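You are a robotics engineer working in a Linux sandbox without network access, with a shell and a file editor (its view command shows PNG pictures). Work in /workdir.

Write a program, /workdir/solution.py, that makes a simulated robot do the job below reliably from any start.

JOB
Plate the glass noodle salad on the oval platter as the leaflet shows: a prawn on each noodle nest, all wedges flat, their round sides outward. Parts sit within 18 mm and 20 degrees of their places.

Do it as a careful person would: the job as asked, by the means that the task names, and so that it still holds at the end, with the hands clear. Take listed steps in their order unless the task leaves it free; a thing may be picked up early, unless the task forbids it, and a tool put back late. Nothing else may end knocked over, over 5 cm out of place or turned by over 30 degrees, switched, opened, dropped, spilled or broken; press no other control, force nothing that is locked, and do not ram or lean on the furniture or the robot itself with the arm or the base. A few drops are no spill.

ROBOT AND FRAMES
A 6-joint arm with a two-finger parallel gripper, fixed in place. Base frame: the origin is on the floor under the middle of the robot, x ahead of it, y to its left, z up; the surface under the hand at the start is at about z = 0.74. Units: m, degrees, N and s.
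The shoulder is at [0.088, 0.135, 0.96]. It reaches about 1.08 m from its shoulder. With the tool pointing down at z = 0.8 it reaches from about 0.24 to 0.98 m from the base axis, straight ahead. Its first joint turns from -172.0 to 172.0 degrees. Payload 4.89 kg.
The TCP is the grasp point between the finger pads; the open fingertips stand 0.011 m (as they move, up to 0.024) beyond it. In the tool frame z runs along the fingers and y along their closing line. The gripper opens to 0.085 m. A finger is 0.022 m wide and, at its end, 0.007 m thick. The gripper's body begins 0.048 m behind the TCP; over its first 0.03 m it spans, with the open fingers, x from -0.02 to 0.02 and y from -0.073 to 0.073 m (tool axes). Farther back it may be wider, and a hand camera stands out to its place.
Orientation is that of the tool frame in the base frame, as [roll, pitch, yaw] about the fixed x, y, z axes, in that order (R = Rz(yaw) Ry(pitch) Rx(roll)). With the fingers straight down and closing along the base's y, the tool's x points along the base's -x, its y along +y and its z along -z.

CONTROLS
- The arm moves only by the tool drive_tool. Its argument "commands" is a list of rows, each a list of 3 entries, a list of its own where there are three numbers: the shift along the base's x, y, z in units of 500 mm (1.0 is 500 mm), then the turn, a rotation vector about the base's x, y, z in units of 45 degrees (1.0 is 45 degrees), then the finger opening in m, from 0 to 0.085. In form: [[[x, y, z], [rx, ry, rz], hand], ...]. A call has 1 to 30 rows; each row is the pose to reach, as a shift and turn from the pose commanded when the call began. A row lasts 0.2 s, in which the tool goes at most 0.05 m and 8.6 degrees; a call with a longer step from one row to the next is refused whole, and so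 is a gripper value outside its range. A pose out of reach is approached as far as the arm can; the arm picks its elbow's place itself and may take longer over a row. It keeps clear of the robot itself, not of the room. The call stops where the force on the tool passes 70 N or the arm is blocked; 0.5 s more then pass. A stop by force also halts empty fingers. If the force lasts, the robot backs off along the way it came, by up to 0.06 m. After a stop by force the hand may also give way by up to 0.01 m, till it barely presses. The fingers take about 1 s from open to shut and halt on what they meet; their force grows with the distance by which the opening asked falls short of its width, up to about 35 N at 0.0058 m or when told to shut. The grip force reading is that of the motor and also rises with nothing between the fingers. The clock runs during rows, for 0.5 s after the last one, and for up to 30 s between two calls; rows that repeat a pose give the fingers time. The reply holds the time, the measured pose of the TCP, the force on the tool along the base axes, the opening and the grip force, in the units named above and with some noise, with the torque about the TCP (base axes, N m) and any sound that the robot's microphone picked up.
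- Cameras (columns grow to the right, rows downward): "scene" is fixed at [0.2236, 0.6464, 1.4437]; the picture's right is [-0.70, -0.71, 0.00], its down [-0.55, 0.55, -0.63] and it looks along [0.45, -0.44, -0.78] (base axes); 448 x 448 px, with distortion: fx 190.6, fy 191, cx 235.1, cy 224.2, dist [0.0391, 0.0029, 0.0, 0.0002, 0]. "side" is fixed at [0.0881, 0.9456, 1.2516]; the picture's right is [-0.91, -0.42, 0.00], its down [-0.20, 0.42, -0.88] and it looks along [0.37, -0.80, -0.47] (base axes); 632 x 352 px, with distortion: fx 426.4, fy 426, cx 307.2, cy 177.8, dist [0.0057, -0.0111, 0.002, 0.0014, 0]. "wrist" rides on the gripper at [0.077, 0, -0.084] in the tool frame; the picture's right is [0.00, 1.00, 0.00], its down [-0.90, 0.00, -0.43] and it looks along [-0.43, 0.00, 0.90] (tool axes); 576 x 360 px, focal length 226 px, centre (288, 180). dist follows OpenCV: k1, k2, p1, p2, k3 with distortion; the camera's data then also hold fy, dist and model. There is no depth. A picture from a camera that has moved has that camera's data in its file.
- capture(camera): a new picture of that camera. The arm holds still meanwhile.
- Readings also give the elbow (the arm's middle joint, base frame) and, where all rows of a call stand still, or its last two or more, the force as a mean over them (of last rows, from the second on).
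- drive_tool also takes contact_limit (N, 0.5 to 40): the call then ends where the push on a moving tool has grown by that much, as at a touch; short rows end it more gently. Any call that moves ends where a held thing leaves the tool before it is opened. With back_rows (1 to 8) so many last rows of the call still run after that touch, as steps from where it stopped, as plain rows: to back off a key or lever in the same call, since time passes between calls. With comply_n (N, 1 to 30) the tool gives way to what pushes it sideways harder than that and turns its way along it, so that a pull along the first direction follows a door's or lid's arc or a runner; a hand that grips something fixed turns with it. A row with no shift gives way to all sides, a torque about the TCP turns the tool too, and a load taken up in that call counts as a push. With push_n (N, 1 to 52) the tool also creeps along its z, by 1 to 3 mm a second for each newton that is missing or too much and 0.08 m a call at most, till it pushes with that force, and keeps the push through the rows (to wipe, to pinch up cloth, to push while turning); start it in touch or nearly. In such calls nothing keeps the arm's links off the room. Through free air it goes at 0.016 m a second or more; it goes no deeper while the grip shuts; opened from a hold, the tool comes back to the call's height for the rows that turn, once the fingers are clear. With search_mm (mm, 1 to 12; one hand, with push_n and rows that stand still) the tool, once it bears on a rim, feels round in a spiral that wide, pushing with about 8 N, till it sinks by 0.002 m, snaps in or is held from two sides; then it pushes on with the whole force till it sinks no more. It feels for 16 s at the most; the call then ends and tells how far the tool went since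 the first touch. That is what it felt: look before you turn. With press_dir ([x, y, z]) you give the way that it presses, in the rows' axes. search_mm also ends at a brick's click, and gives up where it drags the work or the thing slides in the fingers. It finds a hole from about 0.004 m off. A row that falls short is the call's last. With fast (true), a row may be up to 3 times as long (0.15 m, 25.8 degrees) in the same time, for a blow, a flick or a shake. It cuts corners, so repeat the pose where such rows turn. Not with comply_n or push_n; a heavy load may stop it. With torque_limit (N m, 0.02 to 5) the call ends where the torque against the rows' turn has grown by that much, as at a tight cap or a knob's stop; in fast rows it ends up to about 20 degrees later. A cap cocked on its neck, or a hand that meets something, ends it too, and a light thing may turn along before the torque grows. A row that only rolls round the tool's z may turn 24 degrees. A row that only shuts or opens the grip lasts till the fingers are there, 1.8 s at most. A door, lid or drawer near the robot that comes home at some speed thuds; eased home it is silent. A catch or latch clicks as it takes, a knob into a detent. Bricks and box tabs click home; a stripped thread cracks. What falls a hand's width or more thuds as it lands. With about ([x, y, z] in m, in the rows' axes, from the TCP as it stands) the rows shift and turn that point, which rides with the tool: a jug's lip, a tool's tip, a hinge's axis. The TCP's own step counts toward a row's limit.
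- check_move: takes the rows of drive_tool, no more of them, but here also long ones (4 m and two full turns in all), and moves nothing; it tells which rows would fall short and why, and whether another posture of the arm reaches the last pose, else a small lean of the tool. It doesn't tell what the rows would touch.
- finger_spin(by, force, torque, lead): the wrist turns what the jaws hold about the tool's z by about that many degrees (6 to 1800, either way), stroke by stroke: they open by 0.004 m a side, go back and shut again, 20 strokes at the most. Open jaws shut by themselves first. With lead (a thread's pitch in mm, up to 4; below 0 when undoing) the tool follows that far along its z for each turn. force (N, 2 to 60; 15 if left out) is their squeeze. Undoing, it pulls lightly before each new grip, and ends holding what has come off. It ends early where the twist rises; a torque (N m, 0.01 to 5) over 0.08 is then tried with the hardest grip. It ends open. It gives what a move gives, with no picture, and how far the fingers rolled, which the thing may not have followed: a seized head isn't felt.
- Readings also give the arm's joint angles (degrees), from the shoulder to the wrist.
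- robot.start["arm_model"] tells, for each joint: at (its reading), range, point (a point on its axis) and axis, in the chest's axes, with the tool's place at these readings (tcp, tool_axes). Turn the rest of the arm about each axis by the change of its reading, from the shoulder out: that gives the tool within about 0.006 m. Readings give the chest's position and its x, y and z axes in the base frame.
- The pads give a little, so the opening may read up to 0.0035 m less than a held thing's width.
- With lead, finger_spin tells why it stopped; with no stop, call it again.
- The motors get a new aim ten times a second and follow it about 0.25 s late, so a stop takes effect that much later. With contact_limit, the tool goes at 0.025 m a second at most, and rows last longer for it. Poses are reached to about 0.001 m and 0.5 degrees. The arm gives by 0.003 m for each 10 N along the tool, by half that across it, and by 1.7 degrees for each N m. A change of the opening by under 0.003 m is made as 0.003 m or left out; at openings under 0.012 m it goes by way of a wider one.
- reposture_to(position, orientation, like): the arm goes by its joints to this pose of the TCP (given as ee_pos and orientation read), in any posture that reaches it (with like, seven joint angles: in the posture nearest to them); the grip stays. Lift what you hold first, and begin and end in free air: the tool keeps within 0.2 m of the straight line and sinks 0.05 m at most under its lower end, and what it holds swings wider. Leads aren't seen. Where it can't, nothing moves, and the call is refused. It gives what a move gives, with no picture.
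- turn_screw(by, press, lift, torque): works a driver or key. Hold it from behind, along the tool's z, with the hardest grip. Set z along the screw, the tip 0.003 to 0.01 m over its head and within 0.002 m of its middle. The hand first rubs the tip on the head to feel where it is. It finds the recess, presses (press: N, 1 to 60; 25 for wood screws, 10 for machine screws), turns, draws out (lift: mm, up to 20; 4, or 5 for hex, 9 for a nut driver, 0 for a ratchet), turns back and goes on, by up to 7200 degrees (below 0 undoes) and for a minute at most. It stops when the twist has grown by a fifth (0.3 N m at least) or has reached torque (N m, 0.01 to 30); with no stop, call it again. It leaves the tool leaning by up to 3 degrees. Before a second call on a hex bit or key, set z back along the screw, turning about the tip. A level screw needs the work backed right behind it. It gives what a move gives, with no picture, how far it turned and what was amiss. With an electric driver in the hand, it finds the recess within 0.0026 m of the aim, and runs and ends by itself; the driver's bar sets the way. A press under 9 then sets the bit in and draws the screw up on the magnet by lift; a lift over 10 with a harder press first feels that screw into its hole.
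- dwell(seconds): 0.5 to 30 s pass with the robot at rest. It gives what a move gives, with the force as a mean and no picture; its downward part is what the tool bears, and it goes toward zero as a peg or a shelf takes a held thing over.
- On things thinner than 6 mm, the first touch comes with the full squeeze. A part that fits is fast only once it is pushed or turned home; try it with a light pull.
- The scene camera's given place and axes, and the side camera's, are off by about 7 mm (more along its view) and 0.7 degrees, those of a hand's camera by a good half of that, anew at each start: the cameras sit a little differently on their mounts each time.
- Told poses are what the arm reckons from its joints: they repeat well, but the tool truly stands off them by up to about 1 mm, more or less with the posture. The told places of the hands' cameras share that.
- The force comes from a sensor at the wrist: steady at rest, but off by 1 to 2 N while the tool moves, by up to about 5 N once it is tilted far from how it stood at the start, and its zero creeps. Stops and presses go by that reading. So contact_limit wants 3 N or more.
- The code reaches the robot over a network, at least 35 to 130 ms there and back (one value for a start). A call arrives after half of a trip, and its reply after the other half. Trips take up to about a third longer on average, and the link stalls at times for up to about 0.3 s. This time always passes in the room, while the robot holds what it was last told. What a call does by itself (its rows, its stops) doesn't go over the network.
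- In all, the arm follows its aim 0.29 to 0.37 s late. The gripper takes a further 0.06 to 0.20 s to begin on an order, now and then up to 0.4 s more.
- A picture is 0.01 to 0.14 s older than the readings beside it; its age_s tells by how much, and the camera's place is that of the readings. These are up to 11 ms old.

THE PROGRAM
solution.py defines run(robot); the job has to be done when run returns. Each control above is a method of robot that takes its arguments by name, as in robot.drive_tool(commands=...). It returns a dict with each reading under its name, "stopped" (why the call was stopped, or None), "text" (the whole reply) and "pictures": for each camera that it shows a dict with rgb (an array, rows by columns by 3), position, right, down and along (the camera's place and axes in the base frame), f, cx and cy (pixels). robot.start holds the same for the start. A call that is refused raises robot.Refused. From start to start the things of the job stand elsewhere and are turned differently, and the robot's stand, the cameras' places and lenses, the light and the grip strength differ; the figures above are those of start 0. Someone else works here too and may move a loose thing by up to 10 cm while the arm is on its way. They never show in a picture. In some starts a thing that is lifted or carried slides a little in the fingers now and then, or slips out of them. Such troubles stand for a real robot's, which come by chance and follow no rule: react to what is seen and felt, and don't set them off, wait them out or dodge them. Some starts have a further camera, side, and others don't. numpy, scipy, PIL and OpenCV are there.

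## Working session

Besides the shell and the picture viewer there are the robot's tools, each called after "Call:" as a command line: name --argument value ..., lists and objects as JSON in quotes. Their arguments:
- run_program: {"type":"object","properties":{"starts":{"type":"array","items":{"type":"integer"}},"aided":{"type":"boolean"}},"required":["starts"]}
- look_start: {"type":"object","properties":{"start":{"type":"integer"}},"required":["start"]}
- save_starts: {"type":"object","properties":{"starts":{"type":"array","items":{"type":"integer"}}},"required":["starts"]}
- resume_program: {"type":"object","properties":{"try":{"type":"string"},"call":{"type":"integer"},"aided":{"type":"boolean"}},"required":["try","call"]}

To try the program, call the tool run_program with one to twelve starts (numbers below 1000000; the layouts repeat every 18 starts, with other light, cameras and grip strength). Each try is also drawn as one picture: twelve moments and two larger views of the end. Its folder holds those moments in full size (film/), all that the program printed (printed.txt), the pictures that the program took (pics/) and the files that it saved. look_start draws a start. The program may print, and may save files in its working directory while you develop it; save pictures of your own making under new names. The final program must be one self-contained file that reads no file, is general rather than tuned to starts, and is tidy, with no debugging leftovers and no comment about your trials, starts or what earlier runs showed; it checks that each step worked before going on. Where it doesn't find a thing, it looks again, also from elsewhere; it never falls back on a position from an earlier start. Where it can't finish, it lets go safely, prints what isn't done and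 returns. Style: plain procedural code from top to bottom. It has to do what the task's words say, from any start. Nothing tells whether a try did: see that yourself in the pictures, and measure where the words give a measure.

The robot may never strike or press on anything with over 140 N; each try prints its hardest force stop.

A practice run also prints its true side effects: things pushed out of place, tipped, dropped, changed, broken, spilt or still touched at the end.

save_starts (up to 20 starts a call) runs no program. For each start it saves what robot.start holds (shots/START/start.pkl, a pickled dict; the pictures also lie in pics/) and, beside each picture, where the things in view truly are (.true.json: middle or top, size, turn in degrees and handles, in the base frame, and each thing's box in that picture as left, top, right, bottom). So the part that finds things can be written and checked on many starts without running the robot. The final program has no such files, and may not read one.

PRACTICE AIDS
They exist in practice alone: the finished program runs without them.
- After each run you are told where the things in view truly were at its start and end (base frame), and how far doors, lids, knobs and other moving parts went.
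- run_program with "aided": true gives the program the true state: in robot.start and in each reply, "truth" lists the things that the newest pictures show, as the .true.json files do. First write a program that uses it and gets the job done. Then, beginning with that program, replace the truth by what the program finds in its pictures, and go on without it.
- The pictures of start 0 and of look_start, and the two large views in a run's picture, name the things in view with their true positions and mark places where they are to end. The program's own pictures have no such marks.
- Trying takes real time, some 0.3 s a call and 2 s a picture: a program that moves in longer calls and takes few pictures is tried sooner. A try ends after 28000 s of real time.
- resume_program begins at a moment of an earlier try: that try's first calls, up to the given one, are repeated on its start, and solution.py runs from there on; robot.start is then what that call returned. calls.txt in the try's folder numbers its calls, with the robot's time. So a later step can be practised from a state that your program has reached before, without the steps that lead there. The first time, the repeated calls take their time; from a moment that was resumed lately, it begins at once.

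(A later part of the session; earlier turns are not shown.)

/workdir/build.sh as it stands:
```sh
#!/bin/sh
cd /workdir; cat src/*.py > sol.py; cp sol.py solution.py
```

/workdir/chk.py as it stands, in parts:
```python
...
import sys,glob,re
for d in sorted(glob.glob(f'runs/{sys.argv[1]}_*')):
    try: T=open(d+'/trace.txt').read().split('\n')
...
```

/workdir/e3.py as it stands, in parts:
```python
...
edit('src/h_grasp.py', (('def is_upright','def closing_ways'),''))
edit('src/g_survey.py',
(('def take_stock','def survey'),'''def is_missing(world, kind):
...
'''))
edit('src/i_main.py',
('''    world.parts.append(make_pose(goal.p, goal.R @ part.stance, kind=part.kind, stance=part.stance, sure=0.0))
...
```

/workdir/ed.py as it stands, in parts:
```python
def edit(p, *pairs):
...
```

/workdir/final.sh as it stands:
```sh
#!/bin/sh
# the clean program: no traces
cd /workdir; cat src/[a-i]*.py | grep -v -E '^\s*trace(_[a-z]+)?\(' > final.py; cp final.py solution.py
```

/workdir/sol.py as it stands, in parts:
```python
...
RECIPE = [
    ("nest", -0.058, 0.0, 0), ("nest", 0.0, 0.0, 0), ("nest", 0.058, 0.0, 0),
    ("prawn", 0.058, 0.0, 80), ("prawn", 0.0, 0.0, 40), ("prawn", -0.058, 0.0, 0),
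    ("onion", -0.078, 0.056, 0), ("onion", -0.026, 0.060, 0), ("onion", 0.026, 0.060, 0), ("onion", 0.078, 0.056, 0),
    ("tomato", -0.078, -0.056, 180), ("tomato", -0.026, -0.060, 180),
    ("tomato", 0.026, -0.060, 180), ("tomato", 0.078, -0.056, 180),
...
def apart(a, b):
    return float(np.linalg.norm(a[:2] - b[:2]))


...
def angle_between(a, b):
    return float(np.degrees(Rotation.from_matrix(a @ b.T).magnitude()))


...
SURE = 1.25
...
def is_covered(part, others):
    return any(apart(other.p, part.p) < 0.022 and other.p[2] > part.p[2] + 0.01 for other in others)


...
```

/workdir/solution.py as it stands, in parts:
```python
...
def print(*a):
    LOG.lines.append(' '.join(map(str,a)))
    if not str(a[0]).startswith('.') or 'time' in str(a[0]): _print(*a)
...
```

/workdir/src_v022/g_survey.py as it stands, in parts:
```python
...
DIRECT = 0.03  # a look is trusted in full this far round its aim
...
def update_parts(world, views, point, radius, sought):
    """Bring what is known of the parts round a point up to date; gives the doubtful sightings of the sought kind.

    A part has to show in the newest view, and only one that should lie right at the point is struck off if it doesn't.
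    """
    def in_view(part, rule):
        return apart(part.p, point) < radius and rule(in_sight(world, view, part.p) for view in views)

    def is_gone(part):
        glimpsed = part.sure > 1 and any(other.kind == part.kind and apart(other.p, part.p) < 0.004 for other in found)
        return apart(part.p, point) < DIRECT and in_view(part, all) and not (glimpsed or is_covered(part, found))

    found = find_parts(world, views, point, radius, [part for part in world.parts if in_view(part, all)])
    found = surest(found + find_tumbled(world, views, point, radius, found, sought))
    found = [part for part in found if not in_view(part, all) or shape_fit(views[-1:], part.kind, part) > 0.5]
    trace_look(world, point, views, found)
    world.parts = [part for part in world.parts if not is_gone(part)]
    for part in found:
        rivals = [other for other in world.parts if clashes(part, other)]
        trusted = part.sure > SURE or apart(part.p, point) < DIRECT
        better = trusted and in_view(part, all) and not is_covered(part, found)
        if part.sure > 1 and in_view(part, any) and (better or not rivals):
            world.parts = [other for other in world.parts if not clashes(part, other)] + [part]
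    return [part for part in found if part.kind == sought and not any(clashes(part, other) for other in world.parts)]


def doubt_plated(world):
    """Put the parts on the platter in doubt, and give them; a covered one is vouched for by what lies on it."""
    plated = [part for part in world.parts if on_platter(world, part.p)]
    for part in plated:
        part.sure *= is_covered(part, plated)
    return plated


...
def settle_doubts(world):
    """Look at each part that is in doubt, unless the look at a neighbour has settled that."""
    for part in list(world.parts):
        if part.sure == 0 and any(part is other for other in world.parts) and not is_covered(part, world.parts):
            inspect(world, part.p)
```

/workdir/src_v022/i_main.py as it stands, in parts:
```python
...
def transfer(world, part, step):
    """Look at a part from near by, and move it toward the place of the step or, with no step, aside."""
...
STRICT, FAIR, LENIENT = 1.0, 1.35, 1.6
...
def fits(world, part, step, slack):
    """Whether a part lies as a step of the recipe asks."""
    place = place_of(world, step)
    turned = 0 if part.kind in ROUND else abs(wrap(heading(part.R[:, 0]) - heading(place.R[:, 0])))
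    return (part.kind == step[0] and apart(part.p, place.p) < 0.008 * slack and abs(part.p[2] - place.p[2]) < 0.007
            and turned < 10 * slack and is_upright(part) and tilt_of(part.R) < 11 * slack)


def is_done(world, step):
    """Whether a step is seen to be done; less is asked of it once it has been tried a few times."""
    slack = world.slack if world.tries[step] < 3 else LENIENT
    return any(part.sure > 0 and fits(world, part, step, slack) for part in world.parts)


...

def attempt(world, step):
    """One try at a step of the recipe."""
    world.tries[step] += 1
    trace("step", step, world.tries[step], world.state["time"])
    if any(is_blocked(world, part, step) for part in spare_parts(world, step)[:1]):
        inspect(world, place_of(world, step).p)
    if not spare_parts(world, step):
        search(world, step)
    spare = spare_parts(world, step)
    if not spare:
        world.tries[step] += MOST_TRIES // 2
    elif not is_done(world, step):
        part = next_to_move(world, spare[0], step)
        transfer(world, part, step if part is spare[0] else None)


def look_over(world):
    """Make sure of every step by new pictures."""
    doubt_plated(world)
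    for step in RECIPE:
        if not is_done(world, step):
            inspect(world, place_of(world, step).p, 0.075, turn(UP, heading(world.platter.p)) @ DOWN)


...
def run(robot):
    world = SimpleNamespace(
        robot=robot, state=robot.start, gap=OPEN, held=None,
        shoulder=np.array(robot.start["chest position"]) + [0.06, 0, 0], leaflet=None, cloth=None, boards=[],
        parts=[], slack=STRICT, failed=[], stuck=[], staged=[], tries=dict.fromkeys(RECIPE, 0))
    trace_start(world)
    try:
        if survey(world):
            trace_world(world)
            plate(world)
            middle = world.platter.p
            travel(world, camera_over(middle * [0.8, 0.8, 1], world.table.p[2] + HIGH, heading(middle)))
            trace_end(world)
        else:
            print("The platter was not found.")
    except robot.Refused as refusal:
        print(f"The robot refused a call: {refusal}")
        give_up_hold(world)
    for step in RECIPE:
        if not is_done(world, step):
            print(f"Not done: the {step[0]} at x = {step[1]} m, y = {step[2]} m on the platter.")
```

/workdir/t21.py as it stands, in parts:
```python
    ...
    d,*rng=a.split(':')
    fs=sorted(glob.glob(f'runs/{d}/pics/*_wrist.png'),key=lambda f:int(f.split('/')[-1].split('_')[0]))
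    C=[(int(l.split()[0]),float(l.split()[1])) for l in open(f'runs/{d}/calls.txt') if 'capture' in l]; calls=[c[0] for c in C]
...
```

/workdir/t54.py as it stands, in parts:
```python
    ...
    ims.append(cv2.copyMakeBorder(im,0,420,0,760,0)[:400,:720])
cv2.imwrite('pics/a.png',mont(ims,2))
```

```bash
cd /workdir && cat > /tmp/e.py <<'E'
import sys; sys.path.insert(0,'/workdir')
from ed import edit
edit('src/g_survey.py',
 ('''    A part has to show in the newest view, and only one that should lie right at the point is struck off if it doesn't.
''','''    A part has to show in the newest view, and only one that should lie right at the point is struck off if it doesn't.
    A prawn's turn is unsure from the side, so there the known turn is kept if it is about the same.
'''),
 ('''        trusted = part.sure > SURE or apart(part.p, point) < DIRECT
        better = trusted and in_view(part, all) and not is_covered(part, found)
''','''        direct = apart(part.p, point) < DIRECT
        for other in rivals:
            if not direct and part.kind == other.kind == "prawn" and angle_between(part.R, other.R) < 20:
                part.R, part.stance = other.R, other.stance
        better = (direct or part.sure > SURE) and in_view(part, all) and not is_covered(part, found)
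'''))
edit('src/i_main.py',
 ('''    """Whether a step is seen to be done; less is asked of it once it has been tried a few times."""
    slack = world.slack if world.tries[step] < 3 else LENIENT
''','''    """Whether a step is seen to be done; less is asked of it once a few tries have ended nearly right."""
    slack = world.slack if world.nearly[step] < 3 else LENIENT
'''),
 ('''        transfer(world, part, step if part is spare[0] else None)
''','''        transfer(world, part, step if part is spare[0] else None)
    settle_doubts(world)
    world.nearly[step] += any(fits(world, part, step, LENIENT) for part in world.parts)
'''),
 ('''                attempt(world, step)
                settle_doubts(world)
''','''                attempt(world, step)
'''),
 ('''    """Make sure of every step by new pictures."""
    doubt_plated(world)
    for step in RECIPE:
        if not is_done(world, step):''','''    """Make sure of every step by new pictures; each prawn gets a look of its own."""
    doubt_plated(world)
    for step in RECIPE:
        if step[0] == "prawn" or not is_done(world, step):'''),
 ('''        parts=[], slack=STRICT, failed=[], stuck=[], staged=[], tries=dict.fromkeys(RECIPE, 0))''',
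  '''        parts=[], slack=STRICT, failed=[], stuck=[], staged=[],
        tries=dict.fromkeys(RECIPE, 0), nearly=dict.fromkeys(RECIPE, 0))'''))
E
python3 /tmp/e.py && ./build.sh
./tr.sh 025_start116 "step ('onion', -0.078" 400 190 | grep -E "step|look|DROP|^[A-Z]|plan|stock" | head -70
```

```text
. step ('onion', -0.078, 0.056, 0) 1 415.4
. look12 onion[500, 470, 756] y-137 t0 s1.82 | onion[452, 470, 756] y-90 t0 s1.82
. plan onion c1.3 width 0.0210 entry 0.0340 lean 0 rel [0.0005, -0.0001, 0.0198] goal [0.6024, 0.1929, 0.7524] 
. look13 onion[603, 192, 752] y-91 t0 s1.43 | prawn[547, 176, 778] y-93 t0 s1.73
. step ('onion', -0.026, 0.06, 0) 1 459.8
. look14 onion[722, 481, 746] y-120 t0 s1.87 | tomato[655, 497, 752] y5 t16 s1.70
. plan onion c1.3 width 0.0210 entry 0.0340 lean 0 rel [0.0005, -0.0001, 0.0198] goal [0.6055, 0.1409, 0.7524] 
. DROP onion [0.6292, 0.1257, 0.8316] [-0.0113, 0.084, 0.0862]
The onion did not get to its place.
. look15 onion[603, 192, 754] y-91 t3 s1.48 | prawn[547, 116, 778] y-55 t0 s1.71 | prawn[548, 176, 778] y-93 t0 s1.67 | prawn[538, 188, 752] y-16 t0 s0.76 | prawn[544, 58, 778] y-12 t0 s1.72
. look16 onion[603, 192, 752] y-91 t0 s1.62 | onion[633, 146, 756] y-90 t90 s1.25 | prawn[547, 176, 778] y-97 t0 s1.63
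. step ('onion', -0.026, 0.06, 0) 2 525.1
. look17 onion[632, 147, 756] y-90 t90 s1.05 | onion[603, 193, 752] y-90 t0 s1.68
. plan onion c13.0 width 0.0460 entry 0.0550 lean 12 rel [0.0, -0.0035, 0.0146] goal [0.5911, -0.204, 0.7617] STAGE
. look18 onion[596, -204, 756] y-90 t0 s1.77
. step ('onion', -0.026, 0.06, 0) 3 595.3
. look19 onion[596, -203, 756] y-90 t0 s1.83
. plan onion c1.3 width 0.0210 entry 0.0340 lean 0 rel [0.0005, -0.0001, 0.0198] goal [0.6055, 0.1409, 0.7524] 
. look20 onion[607, 141, 752] y-92 t0 s1.31 | onion[603, 192, 752] y-93 t0 s1.42 | prawn[546, 117, 778] y-56 t0 s1.71 | prawn[547, 177, 778] y-92 t0 s1.59
. step ('onion', 0.026, 0.06, 0) 1 639.2
. look21 onion[452, 470, 756] y-90 t0 s1.80 | onion[389, 504, 756] y-143 t0 s1.78
. plan onion c1.3 width 0.0210 entry 0.0340 lean 0 rel [0.0005, -0.0001, 0.0198] goal [0.6045, 0.0889, 0.7524] 
. look22 onion[605, 88, 752] y-92 t0 s1.39 | onion[606, 140, 752] y-93 t0 s1.51 | nest[550, 60, 758] y0 t0 s0.94 | nest[548, 116, 758] y0 t0 s0.78 | prawn[546, 117, 778] y-56 t0 s1.58 | praw
. step ('onion', 0.078, 0.056, 0) 1 684.0
. look23 onion[388, 504, 756] y-143 t0 s1.79
. plan onion c1.3 width 0.0210 entry 0.0340 lean 0 rel [0.0005, -0.0001, 0.0198] goal [0.5996, 0.0369, 0.7524] 
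. DROP onion [0.58, -0.0128, 0.8325] [0.1281, 0.0373, 0.0871]
. look24 onion[606, 87, 752] y-92 t0 s1.33 | prawn[544, 57, 778] y-11 t0 s1.83
. look25 onion[606, 88, 752] y-90 t0 s1.60 | nest[551, 111, 758] y0 t0 s0.94
The onion did not get to its place.
. look26 onion[606, 88, 752] y-90 t0 s1.54 | nest[551, 64, 758] y0 t0 s0.79 | prawn[544, 58, 778] y-11 t0 s1.91 | nest[548, 113, 758] y0 t0 s1.37 | prawn[546, 116, 778] y-122 t0F s0.96
. look27 prawn[546, 117, 778] y-53 t0 s1.70 | onion[607, 139, 752] y-92 t0 s1.25 | onion[606, 88, 752] y-91 t0 s1.62 | nest[547, 172, 758] y0 t0 s1.55 | prawn[544, 58, 778] y-13 t0 s1.70 | p
. look28 prawn[547, 176, 778] y-90 t0 s1.69 | onion[603, 193, 752] y-91 t0 s1.63 | prawn[546, 117, 778] y-48 t0 s1.46 | onion[606, 141, 752] y-91 t0 s1.42 | prawn[544, 101, 752] y-3 t0F s0.7
. look29 
. look30 tomato[452, 380, 756] y-107 t0 s1.93 | tomato[528, 381, 756] y-73 t0 s1.92
. look31 tomato[452, 380, 756] y-107 t0 s1.77
. look32 
. step ('onion', 0.078, 0.056, 0) 2 878.5
Looking for another onion.
. look33 onion[605, 88, 752] y-91 t0 s1.60 | prawn[544, 58, 778] y-11 t0 s1.88 | prawn[546, 117, 778] y-51 t0 s1.68
. stock nest[547, 176, 758] y0 t0 s1.65 | nest[546, 116, 758] y0 t0 s1.28 | nest[544, 56, 758] y0 t0 s1.69 | prawn[544, 58, 778] y-11 t0 s1.84 | prawn[547, 176, 778] y-91 t0 s1.81 | onion[60
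. look34 onion[556, -81, 754] y-91 t18 s1.72
. plan onion c1.3 width 0.0210 entry 0.0340 lean 18 rel [0.0005, -0.0001, 0.0198] goal [0.5996, 0.0369, 0.7524] 
. look35 onion[601, 36, 752] y-91 t0 s1.50 | onion[606, 87, 752] y-91 t0 s1.12 | prawn[544, 57, 778] y-12 t0 s1.80
. step ('tomato', -0.078, -0.056, 180) 1 1007.4
. look36 tomato[452, 380, 756] y-107 t0 s1.96
. plan tomato c1.3 width 0.0250 entry 0.0380 lean 0 rel [0.0005, -0.0001, 0.0197] goal [0.4904, 0.195, 0.7524] 
. look37 tomato[491, 195, 752] y89 t0 s1.67 | prawn[547, 177, 778] y-83 t0 s1.59
. step ('tomato', -0.026, -0.06, 180) 1 1053.7
. look38 tomato[528, 381, 756] y-73 t0 s1.89
. plan tomato c1.3 width 0.0250 entry 0.0380 lean 0 rel [0.0005, -0.0001, 0.0197] goal [0.4855, 0.143, 0.7524] 
. look39 tomato[487, 143, 752] y89 t0 s1.65 | tomato[491, 193, 752] y88 t0 s1.11 | nest[545, 170, 758] y0 t0 s1.20 | prawn[546, 116, 778] y-46 t0 s1.66
. step ('tomato', 0.026, -0.06, 180) 1 1099.4
. look40 tomato[655, 497, 753] y7 t18 s1.74
. plan tomato c1.3 width 0.0250 entry 0.0380 lean 18 rel [0.0005, -0.0001, 0.0197] goal [0.4846, 0.091, 0.7524] 
. look41 tomato[485, 91, 752] y89 t0 s1.52 | tomato[487, 142, 752] y88 t0 s0.97 | prawn[544, 57, 778] y-11 t0 s1.55
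. step ('tomato', 0.078, -0.056, 180) 1 1147.5
. look42 tomato[496, 593, 746] y168 t0 s1.86
. plan tomato c1.3 width 0.0250 entry 0.0380 lean 0 rel [0.0005, -0.0001, 0.0197] goal [0.4876, 0.039, 0.7524] 
. look43 tomato[489, 40, 752] y89 t0 s1.60 | tomato[485, 90, 752] y89 t0 s1.18 | prawn[543, 58, 778] y-5 t0 s1.63 | prawn[549, 63, 752] y86 t0 s0.72
. step ('lime', 0.118, 0.022, -90) 1 1194.8
. look44 lime[484, -290, 756] y-7 t0 s1.88
. plan lime c1.3 width 0.0190 entry 0.0320 lean 0 rel [0.0004, -0.0, 0.0198] goal [0.5649, -0.0024, 0.7524] 
. look45 lime[566, -2, 752] y-179 t0 s1.45 | onion[601, 36, 752] y-91 t0 s1.61 | nest[545, 53, 758] y0 t0 s1.23 | prawn[544, 58, 778] y-11 t0 s1.80
. step ('lime', 0.118, -0.022, -90) 1 1232.7
. look46 lime[594, -380, 746] y-100 t0 s1.93
. plan lime c1.3 width 0.0190 entry 0.0320 lean 0 rel [0.0004, -0.0, 0.0198] goal [0.5209, -0.0016, 0.7524] 
. look47 lime[522, -2, 752] y-180 t0 s1.08 | lime[566, -2, 752] y177 t0 s1.88 | tomato[489, 40, 752] y89 t0 s1.56 | prawn[544, 58, 778] y-3 t0 s1.62 | onion[601, 37, 752] y-90 t0 s1.47
. step ('bowl', -0.115, 0.0, 0) 1 1282.6
. look48 bowl[370, -328, 761] y-0 t26 s1.36
```

```bash
cd /workdir && rm -rf src_v023 && cp -r src src_v023 && ./final.sh && wc -l solution.py && python3 - <<'E'
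import ast,re,collections
s=open('solution.py').read(); t=ast.parse(s)
print('long',[i+1 for i,l in enumerate(s.split('\n')) if len(l)>120])
print('trace' in s, 'open(' in s, 'truth' in s, re.findall(r'(?i)\b(?:trial|run \d|start \d|debug)\w*',s))
names=collections.Counter(n.id for n in ast.walk(t) if isinstance(n,ast.Name) and isinstance(n.ctx,ast.Load))
top=[n.name for n in t.body if isinstance(n,ast.FunctionDef)]+[x.id for n in t.body if isinstance(n,ast.Assign) for g in n.targets for x in ast.walk(g) if isinstance(x,ast.Name)]
print('unused top',[n for n in top if not names[n]], 'dups',[n for n,c in collections.Counter(top).items() if c>1])
for f in ast.walk(t):
    if isinstance(f,ast.FunctionDef):
        loads={n.id for n in ast.walk(f) if isinstance(n,ast.Name) and isinstance(n.ctx,ast.Load)}
        stores={n.id for n in ast.walk(f) if isinstance(n,ast.Name) and isinstance(n.ctx,ast.Store)}|{a.arg for a in f.args.args}
        u=stores-loads-{'_'}
        if u: print(f.name,u)
print('blank runs',[m.start() for m in re.finditer(r'\n{4,}',s)], repr(s[-120:]))
E
python3 -m pyflakes solution.py 2>&1 | head
```

```text
1906 solution.py
long []
False False False []
unused top ['run'] dups []
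blank runs [] 'is_done(world, step):\n            print(f"Not done: the {step[0]} at x = {step[1]} m, y = {step[2]} m on the platter.")\n'
python3.13: No module named pyflakes
```

Call:
run_program --starts '[216,217,218,219,220,221,222,223,224]'

```text
start 216: the program ran to its end; ended at 939 s after 864 calls; force stops 0; side effects: none; picture: runs/026_start216/film.png
truly, at the start (base frame, m): oval platter middle [0.522, 0.136, 0.751], turned -90.0 degrees; glass noodle nest middle [0.342, 0.039, 0.753], turned 121.0 degrees; prawn middle [0.631, -0.082, 0.757], turned 17.0 degrees; glass noodle nest middle [0.459, -0.113, 0.763], turned 34.0 degrees; prawn middle [0.534, -0.198, 0.757], turned -6.0 degrees; glass noodle nest middle [0.687, -0.319, 0.753], turned -42.0 degrees; prawn middle [0.323, -0.123, 0.752], turned 87.0 degrees; tomato wedge middle [0.338, 0.253, 0.746], turned -136.0 degrees; onion wedge middle [0.381, 0.513, 0.756], turned -24.0 degrees; tomato wedge middle [0.472, 0.383, 0.756], turned 117.0 degrees; onion wedge middle [0.452, 0.47, 0.756], turned -90.0 degrees; tomato wedge middle [0.528, 0.38, 0.756], turned -73.0 degrees; onion wedge middle [0.531, 0.445, 0.756], turned -34.0 degrees; tomato wedge middle [0.341, 0.16, 0.746], turned 120.0 degrees; onion wedge middle [0.317, 0.492, 0.746], turned 104.0 degrees; lime wedge middle [0.528, -0.282, 0.756], turned -103.0 degrees
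truly, at the end (base frame, m): oval platter middle [0.522, 0.136, 0.751], turned -90.0 degrees; glass noodle nest middle [0.525, 0.194, 0.759], turned 121.0 degrees; prawn middle [0.523, 0.08, 0.779], turned -11.0 degrees; glass noodle nest middle [0.523, 0.137, 0.759], turned 79.0 degrees; prawn middle [0.524, 0.193, 0.779], turned -91.0 degrees; glass noodle nest middle [0.523, 0.079, 0.759], turned -12.0 degrees; prawn middle [0.52, 0.137, 0.779], turned -50.0 degrees; tomato wedge middle [0.467, 0.215, 0.752], turned 90.0 degrees; onion wedge middle [0.582, 0.11, 0.752], turned -90.0 degrees; tomato wedge middle [0.462, 0.11, 0.752], turned 90.0 degrees; onion wedge middle [0.582, 0.162, 0.752], turned -90.0 degrees; tomato wedge middle [0.466, 0.058, 0.752], turned 90.0 degrees; onion wedge middle [0.578, 0.214, 0.752], turned -90.0 degrees; tomato wedge middle [0.462, 0.162, 0.752], turned 90.0 degrees; onion wedge middle [0.578, 0.058, 0.752], turned -90.0 degrees; lime wedge middle [0.498, 0.018, 0.752], turned 180.0 degrees

start 217: the program ran to its end; ended at 990 s after 839 calls; force stops 0; side effects: none; picture: runs/026_start217/film.png
truly, at the start (base frame, m): oval platter middle [0.36, 0.506, 0.751], turned -43.0 degrees; glass noodle nest middle [0.554, 0.39, 0.763], turned -47.0 degrees; prawn middle [0.294, 0.239, 0.747], turned 81.0 degrees; glass noodle nest middle [0.486, 0.305, 0.763], turned -148.0 degrees; prawn middle [0.511, 0.232, 0.757], turned -125.0 degrees; glass noodle nest middle [0.594, 0.079, 0.753], turned -139.0 degrees; prawn middle [0.734, 0.191, 0.747], turned 23.0 degrees; tomato wedge middle [0.148, 0.43, 0.746], turned -45.0 degrees; onion wedge middle [-0.007, 0.652, 0.756], turned -32.0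 degrees; tomato wedge middle [0.092, 0.624, 0.756], turned -62.0 degrees; onion wedge middle [0.074, 0.675, 0.756], turned 45.0 degrees; tomato wedge middle [0.146, 0.678, 0.756], turned -28.0 degrees; onion wedge middle [0.078, 0.731, 0.756], turned -145.0 degrees; tomato wedge middle [-0.086, 0.754, 0.746], turned -60.0 degrees; onion wedge middle [0.049, 0.848, 0.746], turned 49.0 degrees; lime wedge middle [0.601, 0.198, 0.756], turned -62.0 degrees
truly, at the end (base frame, m): oval platter middle [0.36, 0.506, 0.751], turned -43.0 degrees; glass noodle nest middle [0.319, 0.547, 0.759], turned -44.0 degrees; prawn middle [0.403, 0.466, 0.779], turned 34.0 degrees; glass noodle nest middle [0.361, 0.506, 0.759], turned -116.0 degrees; prawn middle [0.363, 0.507, 0.779], turned -3.0 degrees; glass noodle nest middle [0.403, 0.466, 0.759], turned -138.0 degrees; prawn middle [0.318, 0.549, 0.779], turned -45.0 degrees; tomato wedge middle [0.266, 0.52, 0.752], turned 136.0 degrees; onion wedge middle [0.421, 0.533, 0.752], turned -44.0 degrees; tomato wedge middle [0.3, 0.482, 0.752], turned 137.0 degrees; onion wedge middle [0.343, 0.601, 0.752], turned -44.0 degrees; tomato wedge middle [0.379, 0.413, 0.752], turned 137.0 degrees; onion wedge middle [0.384, 0.568, 0.752], turned -44.0 degrees; tomato wedge middle [0.338, 0.446, 0.752], turned 137.0 degrees; onion wedge middle [0.455, 0.494, 0.752], turned -44.0 degrees; lime wedge middle [0.431, 0.41, 0.752], turned -133.0 degrees
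Looking for another tomato.

start 218: the program ran to its end; ended at 889 s after 765 calls; force stops 0; side effects: none; picture: runs/026_start218/film.png
truly, at the start (base frame, m): oval platter middle [0.516, 0.084, 0.751], turned -86.0 degrees; glass noodle nest middle [0.338, -0.145, 0.763], turned -146.0 degrees; prawn middle [0.574, -0.176, 0.757], turned 122.0 degrees; glass noodle nest middle [0.456, -0.196, 0.763], turned -64.0 degrees; prawn middle [0.524, -0.272, 0.757], turned 116.0 degrees; glass noodle nest middle [0.691, -0.312, 0.753], turned -162.0 degrees; prawn middle [0.657, -0.144, 0.752], turned 90.0 degrees; tomato wedge middle [0.332, 0.064, 0.746], turned 145.0 degrees; onion wedge middle [0.39, 0.461, 0.756], turned 35.0 degrees; tomato wedge middle [0.452, 0.33, 0.756], turned -107.0 degrees; onion wedge middle [0.441, 0.39, 0.756], turned 29.0 degrees; tomato wedge middle [0.537, 0.357, 0.756], turned 43.0 degrees; onion wedge middle [0.528, 0.42, 0.756], turned -107.0 degrees; tomato wedge middle [0.758, 0.439, 0.746], turned 116.0 degrees; onion wedge middle [0.6, 0.462, 0.756], turned -173.0 degrees; lime wedge middle [0.481, -0.345, 0.756], turned 113.0 degrees
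truly, at the end (base frame, m): oval platter middle [0.516, 0.084, 0.751], turned -86.0 degrees; glass noodle nest middle [0.513, 0.143, 0.759], turned -141.0 degrees; prawn middle [0.521, 0.027, 0.779], turned -6.0 degrees; glass noodle nest middle [0.517, 0.085, 0.759], turned -105.0 degrees; prawn middle [0.514, 0.144, 0.779], turned -86.0 degrees; glass noodle nest middle [0.522, 0.026, 0.759], turned -158.0 degrees; prawn middle [0.516, 0.086, 0.779], turned -42.0 degrees; tomato wedge middle [0.454, 0.159, 0.752], turned 94.0 degrees; onion wedge middle [0.578, 0.011, 0.752], turned -86.0 degrees; tomato wedge middle [0.455, 0.107, 0.752], turned 94.0 degrees; onion wedge middle [0.566, 0.167, 0.752], turned -86.0 degrees; tomato wedge middle [0.458, 0.054, 0.752], turned 94.0 degrees; onion wedge middle [0.575, 0.113, 0.752], turned -86.0 degrees; tomato wedge middle [0.466, 0.003, 0.752], turned 94.0 degrees; onion wedge middle [0.578, 0.062, 0.752], turned -86.0 degrees; lime wedge middle [0.548, -0.032, 0.752], turned -176.0 degrees

start 219: the program ran to its end; ended at 961 s after 786 calls; force stops 0; side effects: none; picture: runs/026_start219/film.png
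truly, at the start (base frame, m): oval platter middle [0.46, 0.026, 0.751], turned -16.0 degrees; glass noodle nest middle [0.39, -0.18, 0.763], turned -90.0 degrees; prawn middle [0.353, -0.27, 0.757], turned 124.0 degrees; glass noodle nest middle [0.507, -0.195, 0.763], turned 69.0 degrees; prawn middle [0.485, -0.26, 0.757], turned -90.0 degrees; glass noodle nest middle [0.613, -0.202, 0.763], turned -138.0 degrees; prawn middle [0.387, -0.415, 0.747], turned -130.0 degrees; tomato wedge middle [0.597, 0.248, 0.746], turned -163.0 degrees; onion wedge middle [0.349, 0.442, 0.756], turned -55.0 degrees; tomato wedge middle [0.452, 0.33, 0.756], turned -107.0 degrees; onion wedge middle [0.468, 0.388, 0.756], turned -169.0 degrees; tomato wedge middle [0.528, 0.33, 0.756], turned -73.0 degrees; onion wedge middle [0.534, 0.403, 0.756], turned 14.0 degrees; tomato wedge middle [0.604, 0.442, 0.756], turned 109.0 degrees; onion wedge middle [0.434, 0.235, 0.746], turned 75.0 degrees; lime wedge middle [0.473, -0.329, 0.756], turned -119.0 degrees
truly, at the end (base frame, m): oval platter middle [0.46, 0.026, 0.751], turned -16.0 degrees; glass noodle nest middle [0.404, 0.042, 0.759], turned -91.0 degrees; prawn middle [0.463, 0.027, 0.779], turned 24.0 degrees; glass noodle nest middle [0.461, 0.026, 0.759], turned 68.0 degrees; prawn middle [0.517, 0.01, 0.779], turned 64.0 degrees; glass noodle nest middle [0.516, 0.01, 0.759], turned -139.0 degrees; prawn middle [0.405, 0.042, 0.779], turned -18.0 degrees; tomato wedge middle [0.37, -0.006, 0.752], turned 164.0 degrees; onion wedge middle [0.55, 0.059, 0.752], turned -16.0 degrees; tomato wedge middle [0.419, -0.024, 0.752], turned 164.0 degrees; onion wedge middle [0.453, 0.091, 0.752], turned -16.0 degrees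; tomato wedge middle [0.47, -0.038, 0.752], turned 164.0 degrees; onion wedge middle [0.502, 0.077, 0.752], turned -16.0 degrees; tomato wedge middle [0.52, -0.049, 0.752], turned 164.0 degrees; onion wedge middle [0.401, 0.102, 0.752], turned -16.0 degrees; lime wedge middle [0.58, 0.014, 0.752], turned -106.0 degrees

start 220: the program ran to its end; ended at 1020 s after 819 calls; force stops 0; side effects: none; picture: runs/026_start220/film.png
truly, at the start (base frame, m): oval platter middle [0.413, 0.453, 0.751], turned -42.0 degrees; glass noodle nest middle [0.341, 0.256, 0.753], turned 8.0 degrees; prawn middle [0.499, 0.076, 0.747], turned 98.0 degrees; glass noodle nest middle [0.601, 0.288, 0.763], turned -35.0 degrees; prawn middle [0.633, 0.194, 0.757], turned -45.0 degrees; glass noodle nest middle [0.805, 0.267, 0.76], turned -143.0 degrees; prawn middle [0.645, 0.023, 0.747], turned -77.0 degrees; tomato wedge middle [0.278, 0.322, 0.746], turned -170.0 degrees; onion wedge middle [0.052, 0.618, 0.756], turned 35.0 degrees; tomato wedge middle [0.192, 0.588, 0.756], turned -62.0 degrees; onion wedge middle [0.129, 0.652, 0.756], turned -45.0 degrees; tomato wedge middle [0.246, 0.642, 0.756], turned -28.0 degrees; onion wedge middle [0.195, 0.672, 0.756], turned 54.0 degrees; tomato wedge middle [0.468, 0.626, 0.746], turned 116.0 degrees; onion wedge middle [0.418, 0.671, 0.746], turned -8.0 degrees; lime wedge middle [0.707, 0.163, 0.756], turned -62.0 degrees
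truly, at the end (base frame, m): oval platter middle [0.413, 0.453, 0.751], turned -42.0 degrees; glass noodle nest middle [0.369, 0.491, 0.759], turned 7.0 degrees; prawn middle [0.413, 0.452, 0.779], turned -2.0 degrees; glass noodle nest middle [0.414, 0.453, 0.759], turned -48.0 degrees; prawn middle [0.456, 0.415, 0.779], turned 37.0 degrees; glass noodle nest middle [0.458, 0.415, 0.759], turned -139.0 degrees; prawn middle [0.37, 0.491, 0.779], turned -43.0 degrees; tomato wedge middle [0.317, 0.463, 0.752], turned 138.0 degrees; onion wedge middle [0.508, 0.442, 0.752], turned -42.0 degrees; tomato wedge middle [0.392, 0.391, 0.752], turned 138.0 degrees; onion wedge middle [0.472, 0.48, 0.752], turned -42.0 degrees; tomato wedge middle [0.433, 0.359, 0.752], turned 138.0 degrees; onion wedge middle [0.434, 0.514, 0.752], turned -42.0 degrees; tomato wedge middle [0.353, 0.425, 0.752], turned 138.0 degrees; onion wedge middle [0.393, 0.547, 0.752], turned -42.0 degrees; lime wedge middle [0.515, 0.391, 0.752], turned -132.0 degrees
The nest is not where it seemed to be.

start 221: the program ran to its end; ended at 1112 s after 977 calls; force stops 0; side effects: none; picture: runs/026_start221/film.png
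truly, at the start (base frame, m): oval platter middle [0.549, 0.031, 0.751], turned -88.0 degrees; glass noodle nest middle [0.361, -0.235, 0.763], turned -15.0 degrees; prawn middle [0.347, -0.385, 0.757], turned -122.0 degrees; glass noodle nest middle [0.49, -0.23, 0.763], turned -107.0 degrees; prawn middle [0.532, -0.316, 0.757], turned 4.0 degrees; glass noodle nest middle [0.623, -0.212, 0.763], turned 92.0 degrees; prawn middle [0.367, -0.105, 0.747], turned -39.0 degrees; tomato wedge middle [0.376, 0.106, 0.746], turned 92.0 degrees; onion wedge middle [0.359, 0.394, 0.756], turned -41.0 degrees; tomato wedge middle [0.452, 0.28, 0.756], turned -107.0 degrees; onion wedge middle [0.452, 0.37, 0.756], turned -90.0 degrees; tomato wedge middle [0.528, 0.28, 0.756], turned -73.0 degrees; onion wedge middle [0.499, 0.351, 0.756], turned -172.0 degrees; tomato wedge middle [0.601, 0.312, 0.756], turned 10.0 degrees; onion wedge middle [0.629, 0.484, 0.746], turned -157.0 degrees; lime wedge middle [0.515, -0.385, 0.756], turned -107.0 degrees
truly, at the end (base frame, m): oval platter middle [0.549, 0.031, 0.751], turned -88.0 degrees; glass noodle nest middle [0.55, -0.028, 0.759], turned -2.0 degrees; prawn middle [0.549, 0.087, 0.779], turned -89.0 degrees; glass noodle nest middle [0.549, 0.03, 0.759], turned -105.0 degrees; prawn middle [0.548, 0.028, 0.779], turned -47.0 degrees; glass noodle nest middle [0.549, 0.087, 0.759], turned 94.0 degrees; prawn middle [0.55, -0.028, 0.779], turned -9.0 degrees; tomato wedge middle [0.49, 0.106, 0.752], turned 92.0 degrees; onion wedge middle [0.609, 0.007, 0.752], turned -88.0 degrees; tomato wedge middle [0.488, 0.052, 0.752], turned 92.0 degrees; onion wedge middle [0.608, 0.059, 0.752], turned -88.0 degrees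; tomato wedge middle [0.49, 0.0, 0.752], turned 92.0 degrees; onion wedge middle [0.602, 0.111, 0.752], turned -88.0 degrees; tomato wedge middle [0.495, -0.05, 0.752], turned 92.0 degrees; onion wedge middle [0.607, -0.045, 0.752], turned -88.0 degrees; lime wedge middle [0.576, -0.088, 0.752], turned -178.0 degrees
The nest did not come up.
The nest did not come up.
The nest did not come up.
The nest did not come up.
The nest did not come up.
The nest did not come up.

start 222: the program ran to its end; ended at 981 s after 820 calls; force stops 0; side effects: none; picture: runs/026_start222/film.png
truly, at the start (base frame, m): oval platter middle [0.498, 0.105, 0.751], turned -174.0 degrees; glass noodle nest middle [0.508, -0.376, 0.753], turned 18.0 degrees; prawn middle [0.35, -0.082, 0.753], turned 155.0 degrees; glass noodle nest middle [0.49, -0.13, 0.763], turned -107.0 degrees; prawn middle [0.455, -0.225, 0.757], turned -89.0 degrees; glass noodle nest middle [0.672, -0.219, 0.753], turned 93.0 degrees; prawn middle [0.381, -0.195, 0.757], turned -32.0 degrees; tomato wedge middle [0.417, 0.286, 0.746], turned -86.0 degrees; onion wedge middle [0.395, 0.503, 0.756], turned -76.0 degrees; tomato wedge middle [0.452, 0.38, 0.756], turned -107.0 degrees; onion wedge middle [0.452, 0.47, 0.756], turned -90.0 degrees; tomato wedge middle [0.528, 0.38, 0.756], turned -73.0 degrees; onion wedge middle [0.505, 0.438, 0.756], turned 175.0 degrees; tomato wedge middle [0.634, 0.527, 0.754], turned -116.0 degrees; onion wedge middle [0.661, 0.453, 0.753], turned 161.0 degrees; lime wedge middle [0.515, -0.285, 0.756], turned -107.0 degrees
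truly, at the end (base frame, m): oval platter middle [0.498, 0.105, 0.751], turned -174.0 degrees; glass noodle nest middle [0.442, 0.1, 0.759], turned 24.0 degrees; prawn middle [0.442, 0.1, 0.779], turned -95.0 degrees; glass noodle nest middle [0.555, 0.111, 0.759], turned -101.0 degrees; prawn middle [0.555, 0.11, 0.779], turned -175.0 degrees; glass noodle nest middle [0.5, 0.106, 0.759], turned 100.0 degrees; prawn middle [0.499, 0.105, 0.779], turned -134.0 degrees; tomato wedge middle [0.571, 0.169, 0.752], turned 6.0 degrees; onion wedge middle [0.426, 0.042, 0.752], turned -175.0 degrees; tomato wedge middle [0.468, 0.162, 0.752], turned 6.0 degrees; onion wedge middle [0.478, 0.043, 0.752], turned -174.0 degrees; tomato wedge middle [0.519, 0.167, 0.752], turned 6.0 degrees; onion wedge middle [0.581, 0.058, 0.752], turned -174.0 degrees; tomato wedge middle [0.416, 0.153, 0.752], turned 6.0 degrees; onion wedge middle [0.531, 0.049, 0.752], turned -175.0 degrees; lime wedge middle [0.384, 0.072, 0.752], turned 96.0 degrees

start 223: the program ran to its end; ended at 1082 s after 920 calls; force stops 0; side effects: none; picture: runs/026_start223/film.png
truly, at the start (base frame, m): oval platter middle [0.57, 0.126, 0.751], turned -94.0 degrees; glass noodle nest middle [0.656, -0.273, 0.763], turned -118.0 degrees; prawn middle [0.375, -0.031, 0.747], turned 98.0 degrees; glass noodle nest middle [0.54, -0.13, 0.763], turned -107.0 degrees; prawn middle [0.493, -0.215, 0.757], turned -67.0 degrees; glass noodle nest middle [0.664, -0.102, 0.763], turned 164.0 degrees; tomato wedge middle [0.373, 0.442, 0.751], turned -77.0 degrees; onion wedge middle [0.432, 0.491, 0.756], turned 96.0 degrees; tomato wedge middle [0.513, 0.394, 0.756], turned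 -154.0 degrees; onion wedge middle [0.504, 0.465, 0.756], turned -88.0 degrees; tomato wedge middle [0.582, 0.377, 0.756], turned -71.0 degrees; onion wedge middle [0.58, 0.467, 0.756], turned -105.0 degrees; tomato wedge middle [0.382, 0.197, 0.746], turned -102.0 degrees; onion wedge middle [0.684, 0.448, 0.756], turned 122.0 degrees; lime wedge middle [0.565, -0.285, 0.756], turned -107.0 degrees; lime wedge middle [0.866, -0.181, 0.746], turned 34.0 degrees
truly, at the end (base frame, m): oval platter middle [0.57, 0.126, 0.751], turned -94.0 degrees; glass noodle nest middle [0.566, 0.068, 0.759], turned -121.0 degrees; prawn middle [0.566, 0.07, 0.779], turned -14.0 degrees; glass noodle nest middle [0.57, 0.126, 0.759], turned -65.0 degrees; prawn middle [0.571, 0.126, 0.779], turned -55.0 degrees; glass noodle nest middle [0.574, 0.184, 0.759], turned 160.0 degrees; prawn middle [0.574, 0.185, 0.779], turned -95.0 degrees; tomato wedge middle [0.51, 0.053, 0.752], turned 86.0 degrees; onion wedge middle [0.621, 0.047, 0.752], turned -94.0 degrees; tomato wedge middle [0.508, 0.105, 0.752], turned 86.0 degrees; onion wedge middle [0.628, 0.097, 0.752], turned -94.0 degrees; tomato wedge middle [0.511, 0.157, 0.752], turned 86.0 degrees; onion wedge middle [0.631, 0.149, 0.752], turned -94.0 degrees; tomato wedge middle [0.519, 0.208, 0.752], turned 87.0 degrees; onion wedge middle [0.631, 0.202, 0.752], turned -94.0 degrees; lime wedge middle [0.584, 0.008, 0.752], turned 177.0 degrees
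The tomato did not come up.
The tomato did not come up.

start 224: the program ran to its end; ended at 1046 s after 848 calls; force stops 0; side effects: none; picture: runs/026_start224/film.png
truly, at the start (base frame, m): oval platter middle [0.545, 0.116, 0.751], turned -91.0 degrees; glass noodle nest middle [0.32, 0.156, 0.753], turned 58.0 degrees; prawn middle [0.465, -0.339, 0.747], turned 77.0 degrees; glass noodle nest middle [0.49, -0.13, 0.763], turned -107.0 degrees; prawn middle [0.485, -0.21, 0.757], turned -90.0 degrees; glass noodle nest middle [0.361, -0.134, 0.763], turned 100.0 degrees; prawn middle [0.674, -0.219, 0.747], turned 6.0 degrees; tomato wedge middle [0.655, 0.497, 0.754], turned 7.0 degrees; onion wedge middle [0.389, 0.504, 0.756], turned -143.0 degrees; tomato wedge middle [0.452, 0.38, 0.756], turned -107.0 degrees; onion wedge middle [0.452, 0.47, 0.756], turned -90.0 degrees; tomato wedge middle [0.528, 0.38, 0.756], turned -73.0 degrees; onion wedge middle [0.501, 0.47, 0.756], turned -137.0 degrees; tomato wedge middle [0.496, 0.594, 0.746], turned 168.0 degrees; onion wedge middle [0.722, 0.481, 0.746], turned -120.0 degrees; lime wedge middle [0.484, -0.29, 0.756], turned -7.0 degrees
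truly, at the end (base frame, m): oval platter middle [0.545, 0.116, 0.751], turned -91.0 degrees; glass noodle nest middle [0.546, 0.061, 0.759], turned 101.0 degrees; prawn middle [0.547, 0.176, 0.779], turned -91.0 degrees; glass noodle nest middle [0.547, 0.174, 0.759], turned -107.0 degrees; prawn middle [0.546, 0.06, 0.779], turned -11.0 degrees; glass noodle nest middle [0.545, 0.116, 0.759], turned 145.0 degrees; prawn middle [0.546, 0.118, 0.779], turned -52.0 degrees; tomato wedge middle [0.485, 0.092, 0.752], turned 89.0 degrees; onion wedge middle [0.599, 0.036, 0.752], turned -91.0 degrees; tomato wedge middle [0.486, 0.145, 0.752], turned 89.0 degrees; onion wedge middle [0.605, 0.089, 0.752], turned -91.0 degrees; tomato wedge middle [0.491, 0.196, 0.752], turned 89.0 degrees; onion wedge middle [0.602, 0.193, 0.752], turned -91.0 degrees; tomato wedge middle [0.488, 0.04, 0.752], turned 89.0 degrees; onion wedge middle [0.606, 0.141, 0.752], turned -91.0 degrees; lime wedge middle [0.565, -0.001, 0.752], turned 179.0 degrees
Looking for another nest.
```

```bash
cd /workdir && ls runs/026_start221/film | tr '\n' ' '; cat > ends.py <<'E'
# last film frames of a run's tries, cropped: python ends.py 026
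import sys,glob,cv2,numpy as np,json
ims=[]
for d in sorted(glob.glob(f'runs/{sys.argv[1]}_*')):
    f=sorted(glob.glob(d+'/pics/*_wrist.png'),key=lambda f:int(f.split('/')[-1].split('_')[0]))
    row=[]
    for g in (f[-3],f[-1]):
        im=cv2.resize(cv2.imread(g),None,fx=.55,fy=.55,interpolation=cv2.INTER_AREA); cv2.putText(im,d[-3:],(4,16),0,.55,(255,255,255),2); row.append(im)
    ims.append(np.hstack(row))
while len(ims)%3: ims.append(ims[0]*0)
cv2.imwrite('pics/a.png',np.vstack([np.hstack(ims[i:i+3]) for i in range(0,len(ims),3)]))
E
python3 ends.py 026; head -150 runs/026_start221/calls.txt | tail -100 | awk '{printf "%s:%s:%s ", $1,$2,substr($4,1,3)}'
```

```text
00_0s.png 01_41s.png 02_103s.png 03_146s.png 04_202s.png 05_279s.png 06_384s.png 07_532s.png 08_729s.png 09_853s.png 10_998s.png 11_1112s.png 51:70.2:cap 52:70.4:che 53:72.9:dri 54:73.0:cap 55:103.1:che 56:103.2:che 57:103.3:che 58:106.2:dri 59:106.3:cap 60:106.5:che 61:107.6:dri 62:107.7:cap 63:108.9:che 64:109.0:che 65:110.3:dri 66:110.4:che 67:111.3:dri 68:114.0:dri 69:116.7:dri 70:118.0:dri 71:119.1:dwe 72:120.2:dwe 73:121.7:dri 74:123.1:dri 75:124.2:dwe 76:125.4:dwe 77:127.0:dri 78:127.2:che 79:130.1:dri 80:130.2:cap 81:134.3:dri 82:135.4:dri 83:137.3:dri 84:138.6:dri 85:138.7:che 86:139.8:dri 87:139.9:cap 88:140.1:che 89:141.2:dri 90:141.3:cap 91:142.6:che 92:142.7:che 93:142.8:che 94:146.0:dri 95:146.1:cap 96:146.2:che 97:147.3:dri 98:147.4:cap 99:148.4:che 100:148.5:che 101:150.7:dri 102:150.8:che 103:151.7:dri 104:154.4:dri 105:157.3:dri 106:158.6:dri 107:159.7:dwe 108:160.8:dwe 109:162.5:dri 110:163.6:dwe 111:164.7:dwe 112:164.8:cap 113:167.8:dri 114:168.9:dri 115:170.4:dri 116:171.7:dri 117:171.8:che 118:172.9:dri 119:173.0:cap 120:173.1:che 121:174.2:dri 122:174.3:cap 123:175.6:che 124:175.7:che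 125:175.8:che 126:175.9:che 127:176.1:che 128:177.8:dri 129:177.9:cap 130:178.1:che 131:179.1:dri 132:179.2:cap 133:180.4:che 134:180.5:che 135:181.8:dri 136:181.9:che 137:182.8:dri 138:185.5:dri 139:188.2:dri 140:189.3:dri 141:190.4:dwe 142:191.5:dwe 143:193.2:dri 144:194.3:dwe 145:195.4:dwe 146:195.5:cap 147:198.4:dri 148:199.5:dri 149:201.0:dri 150:202.5:dri 
```

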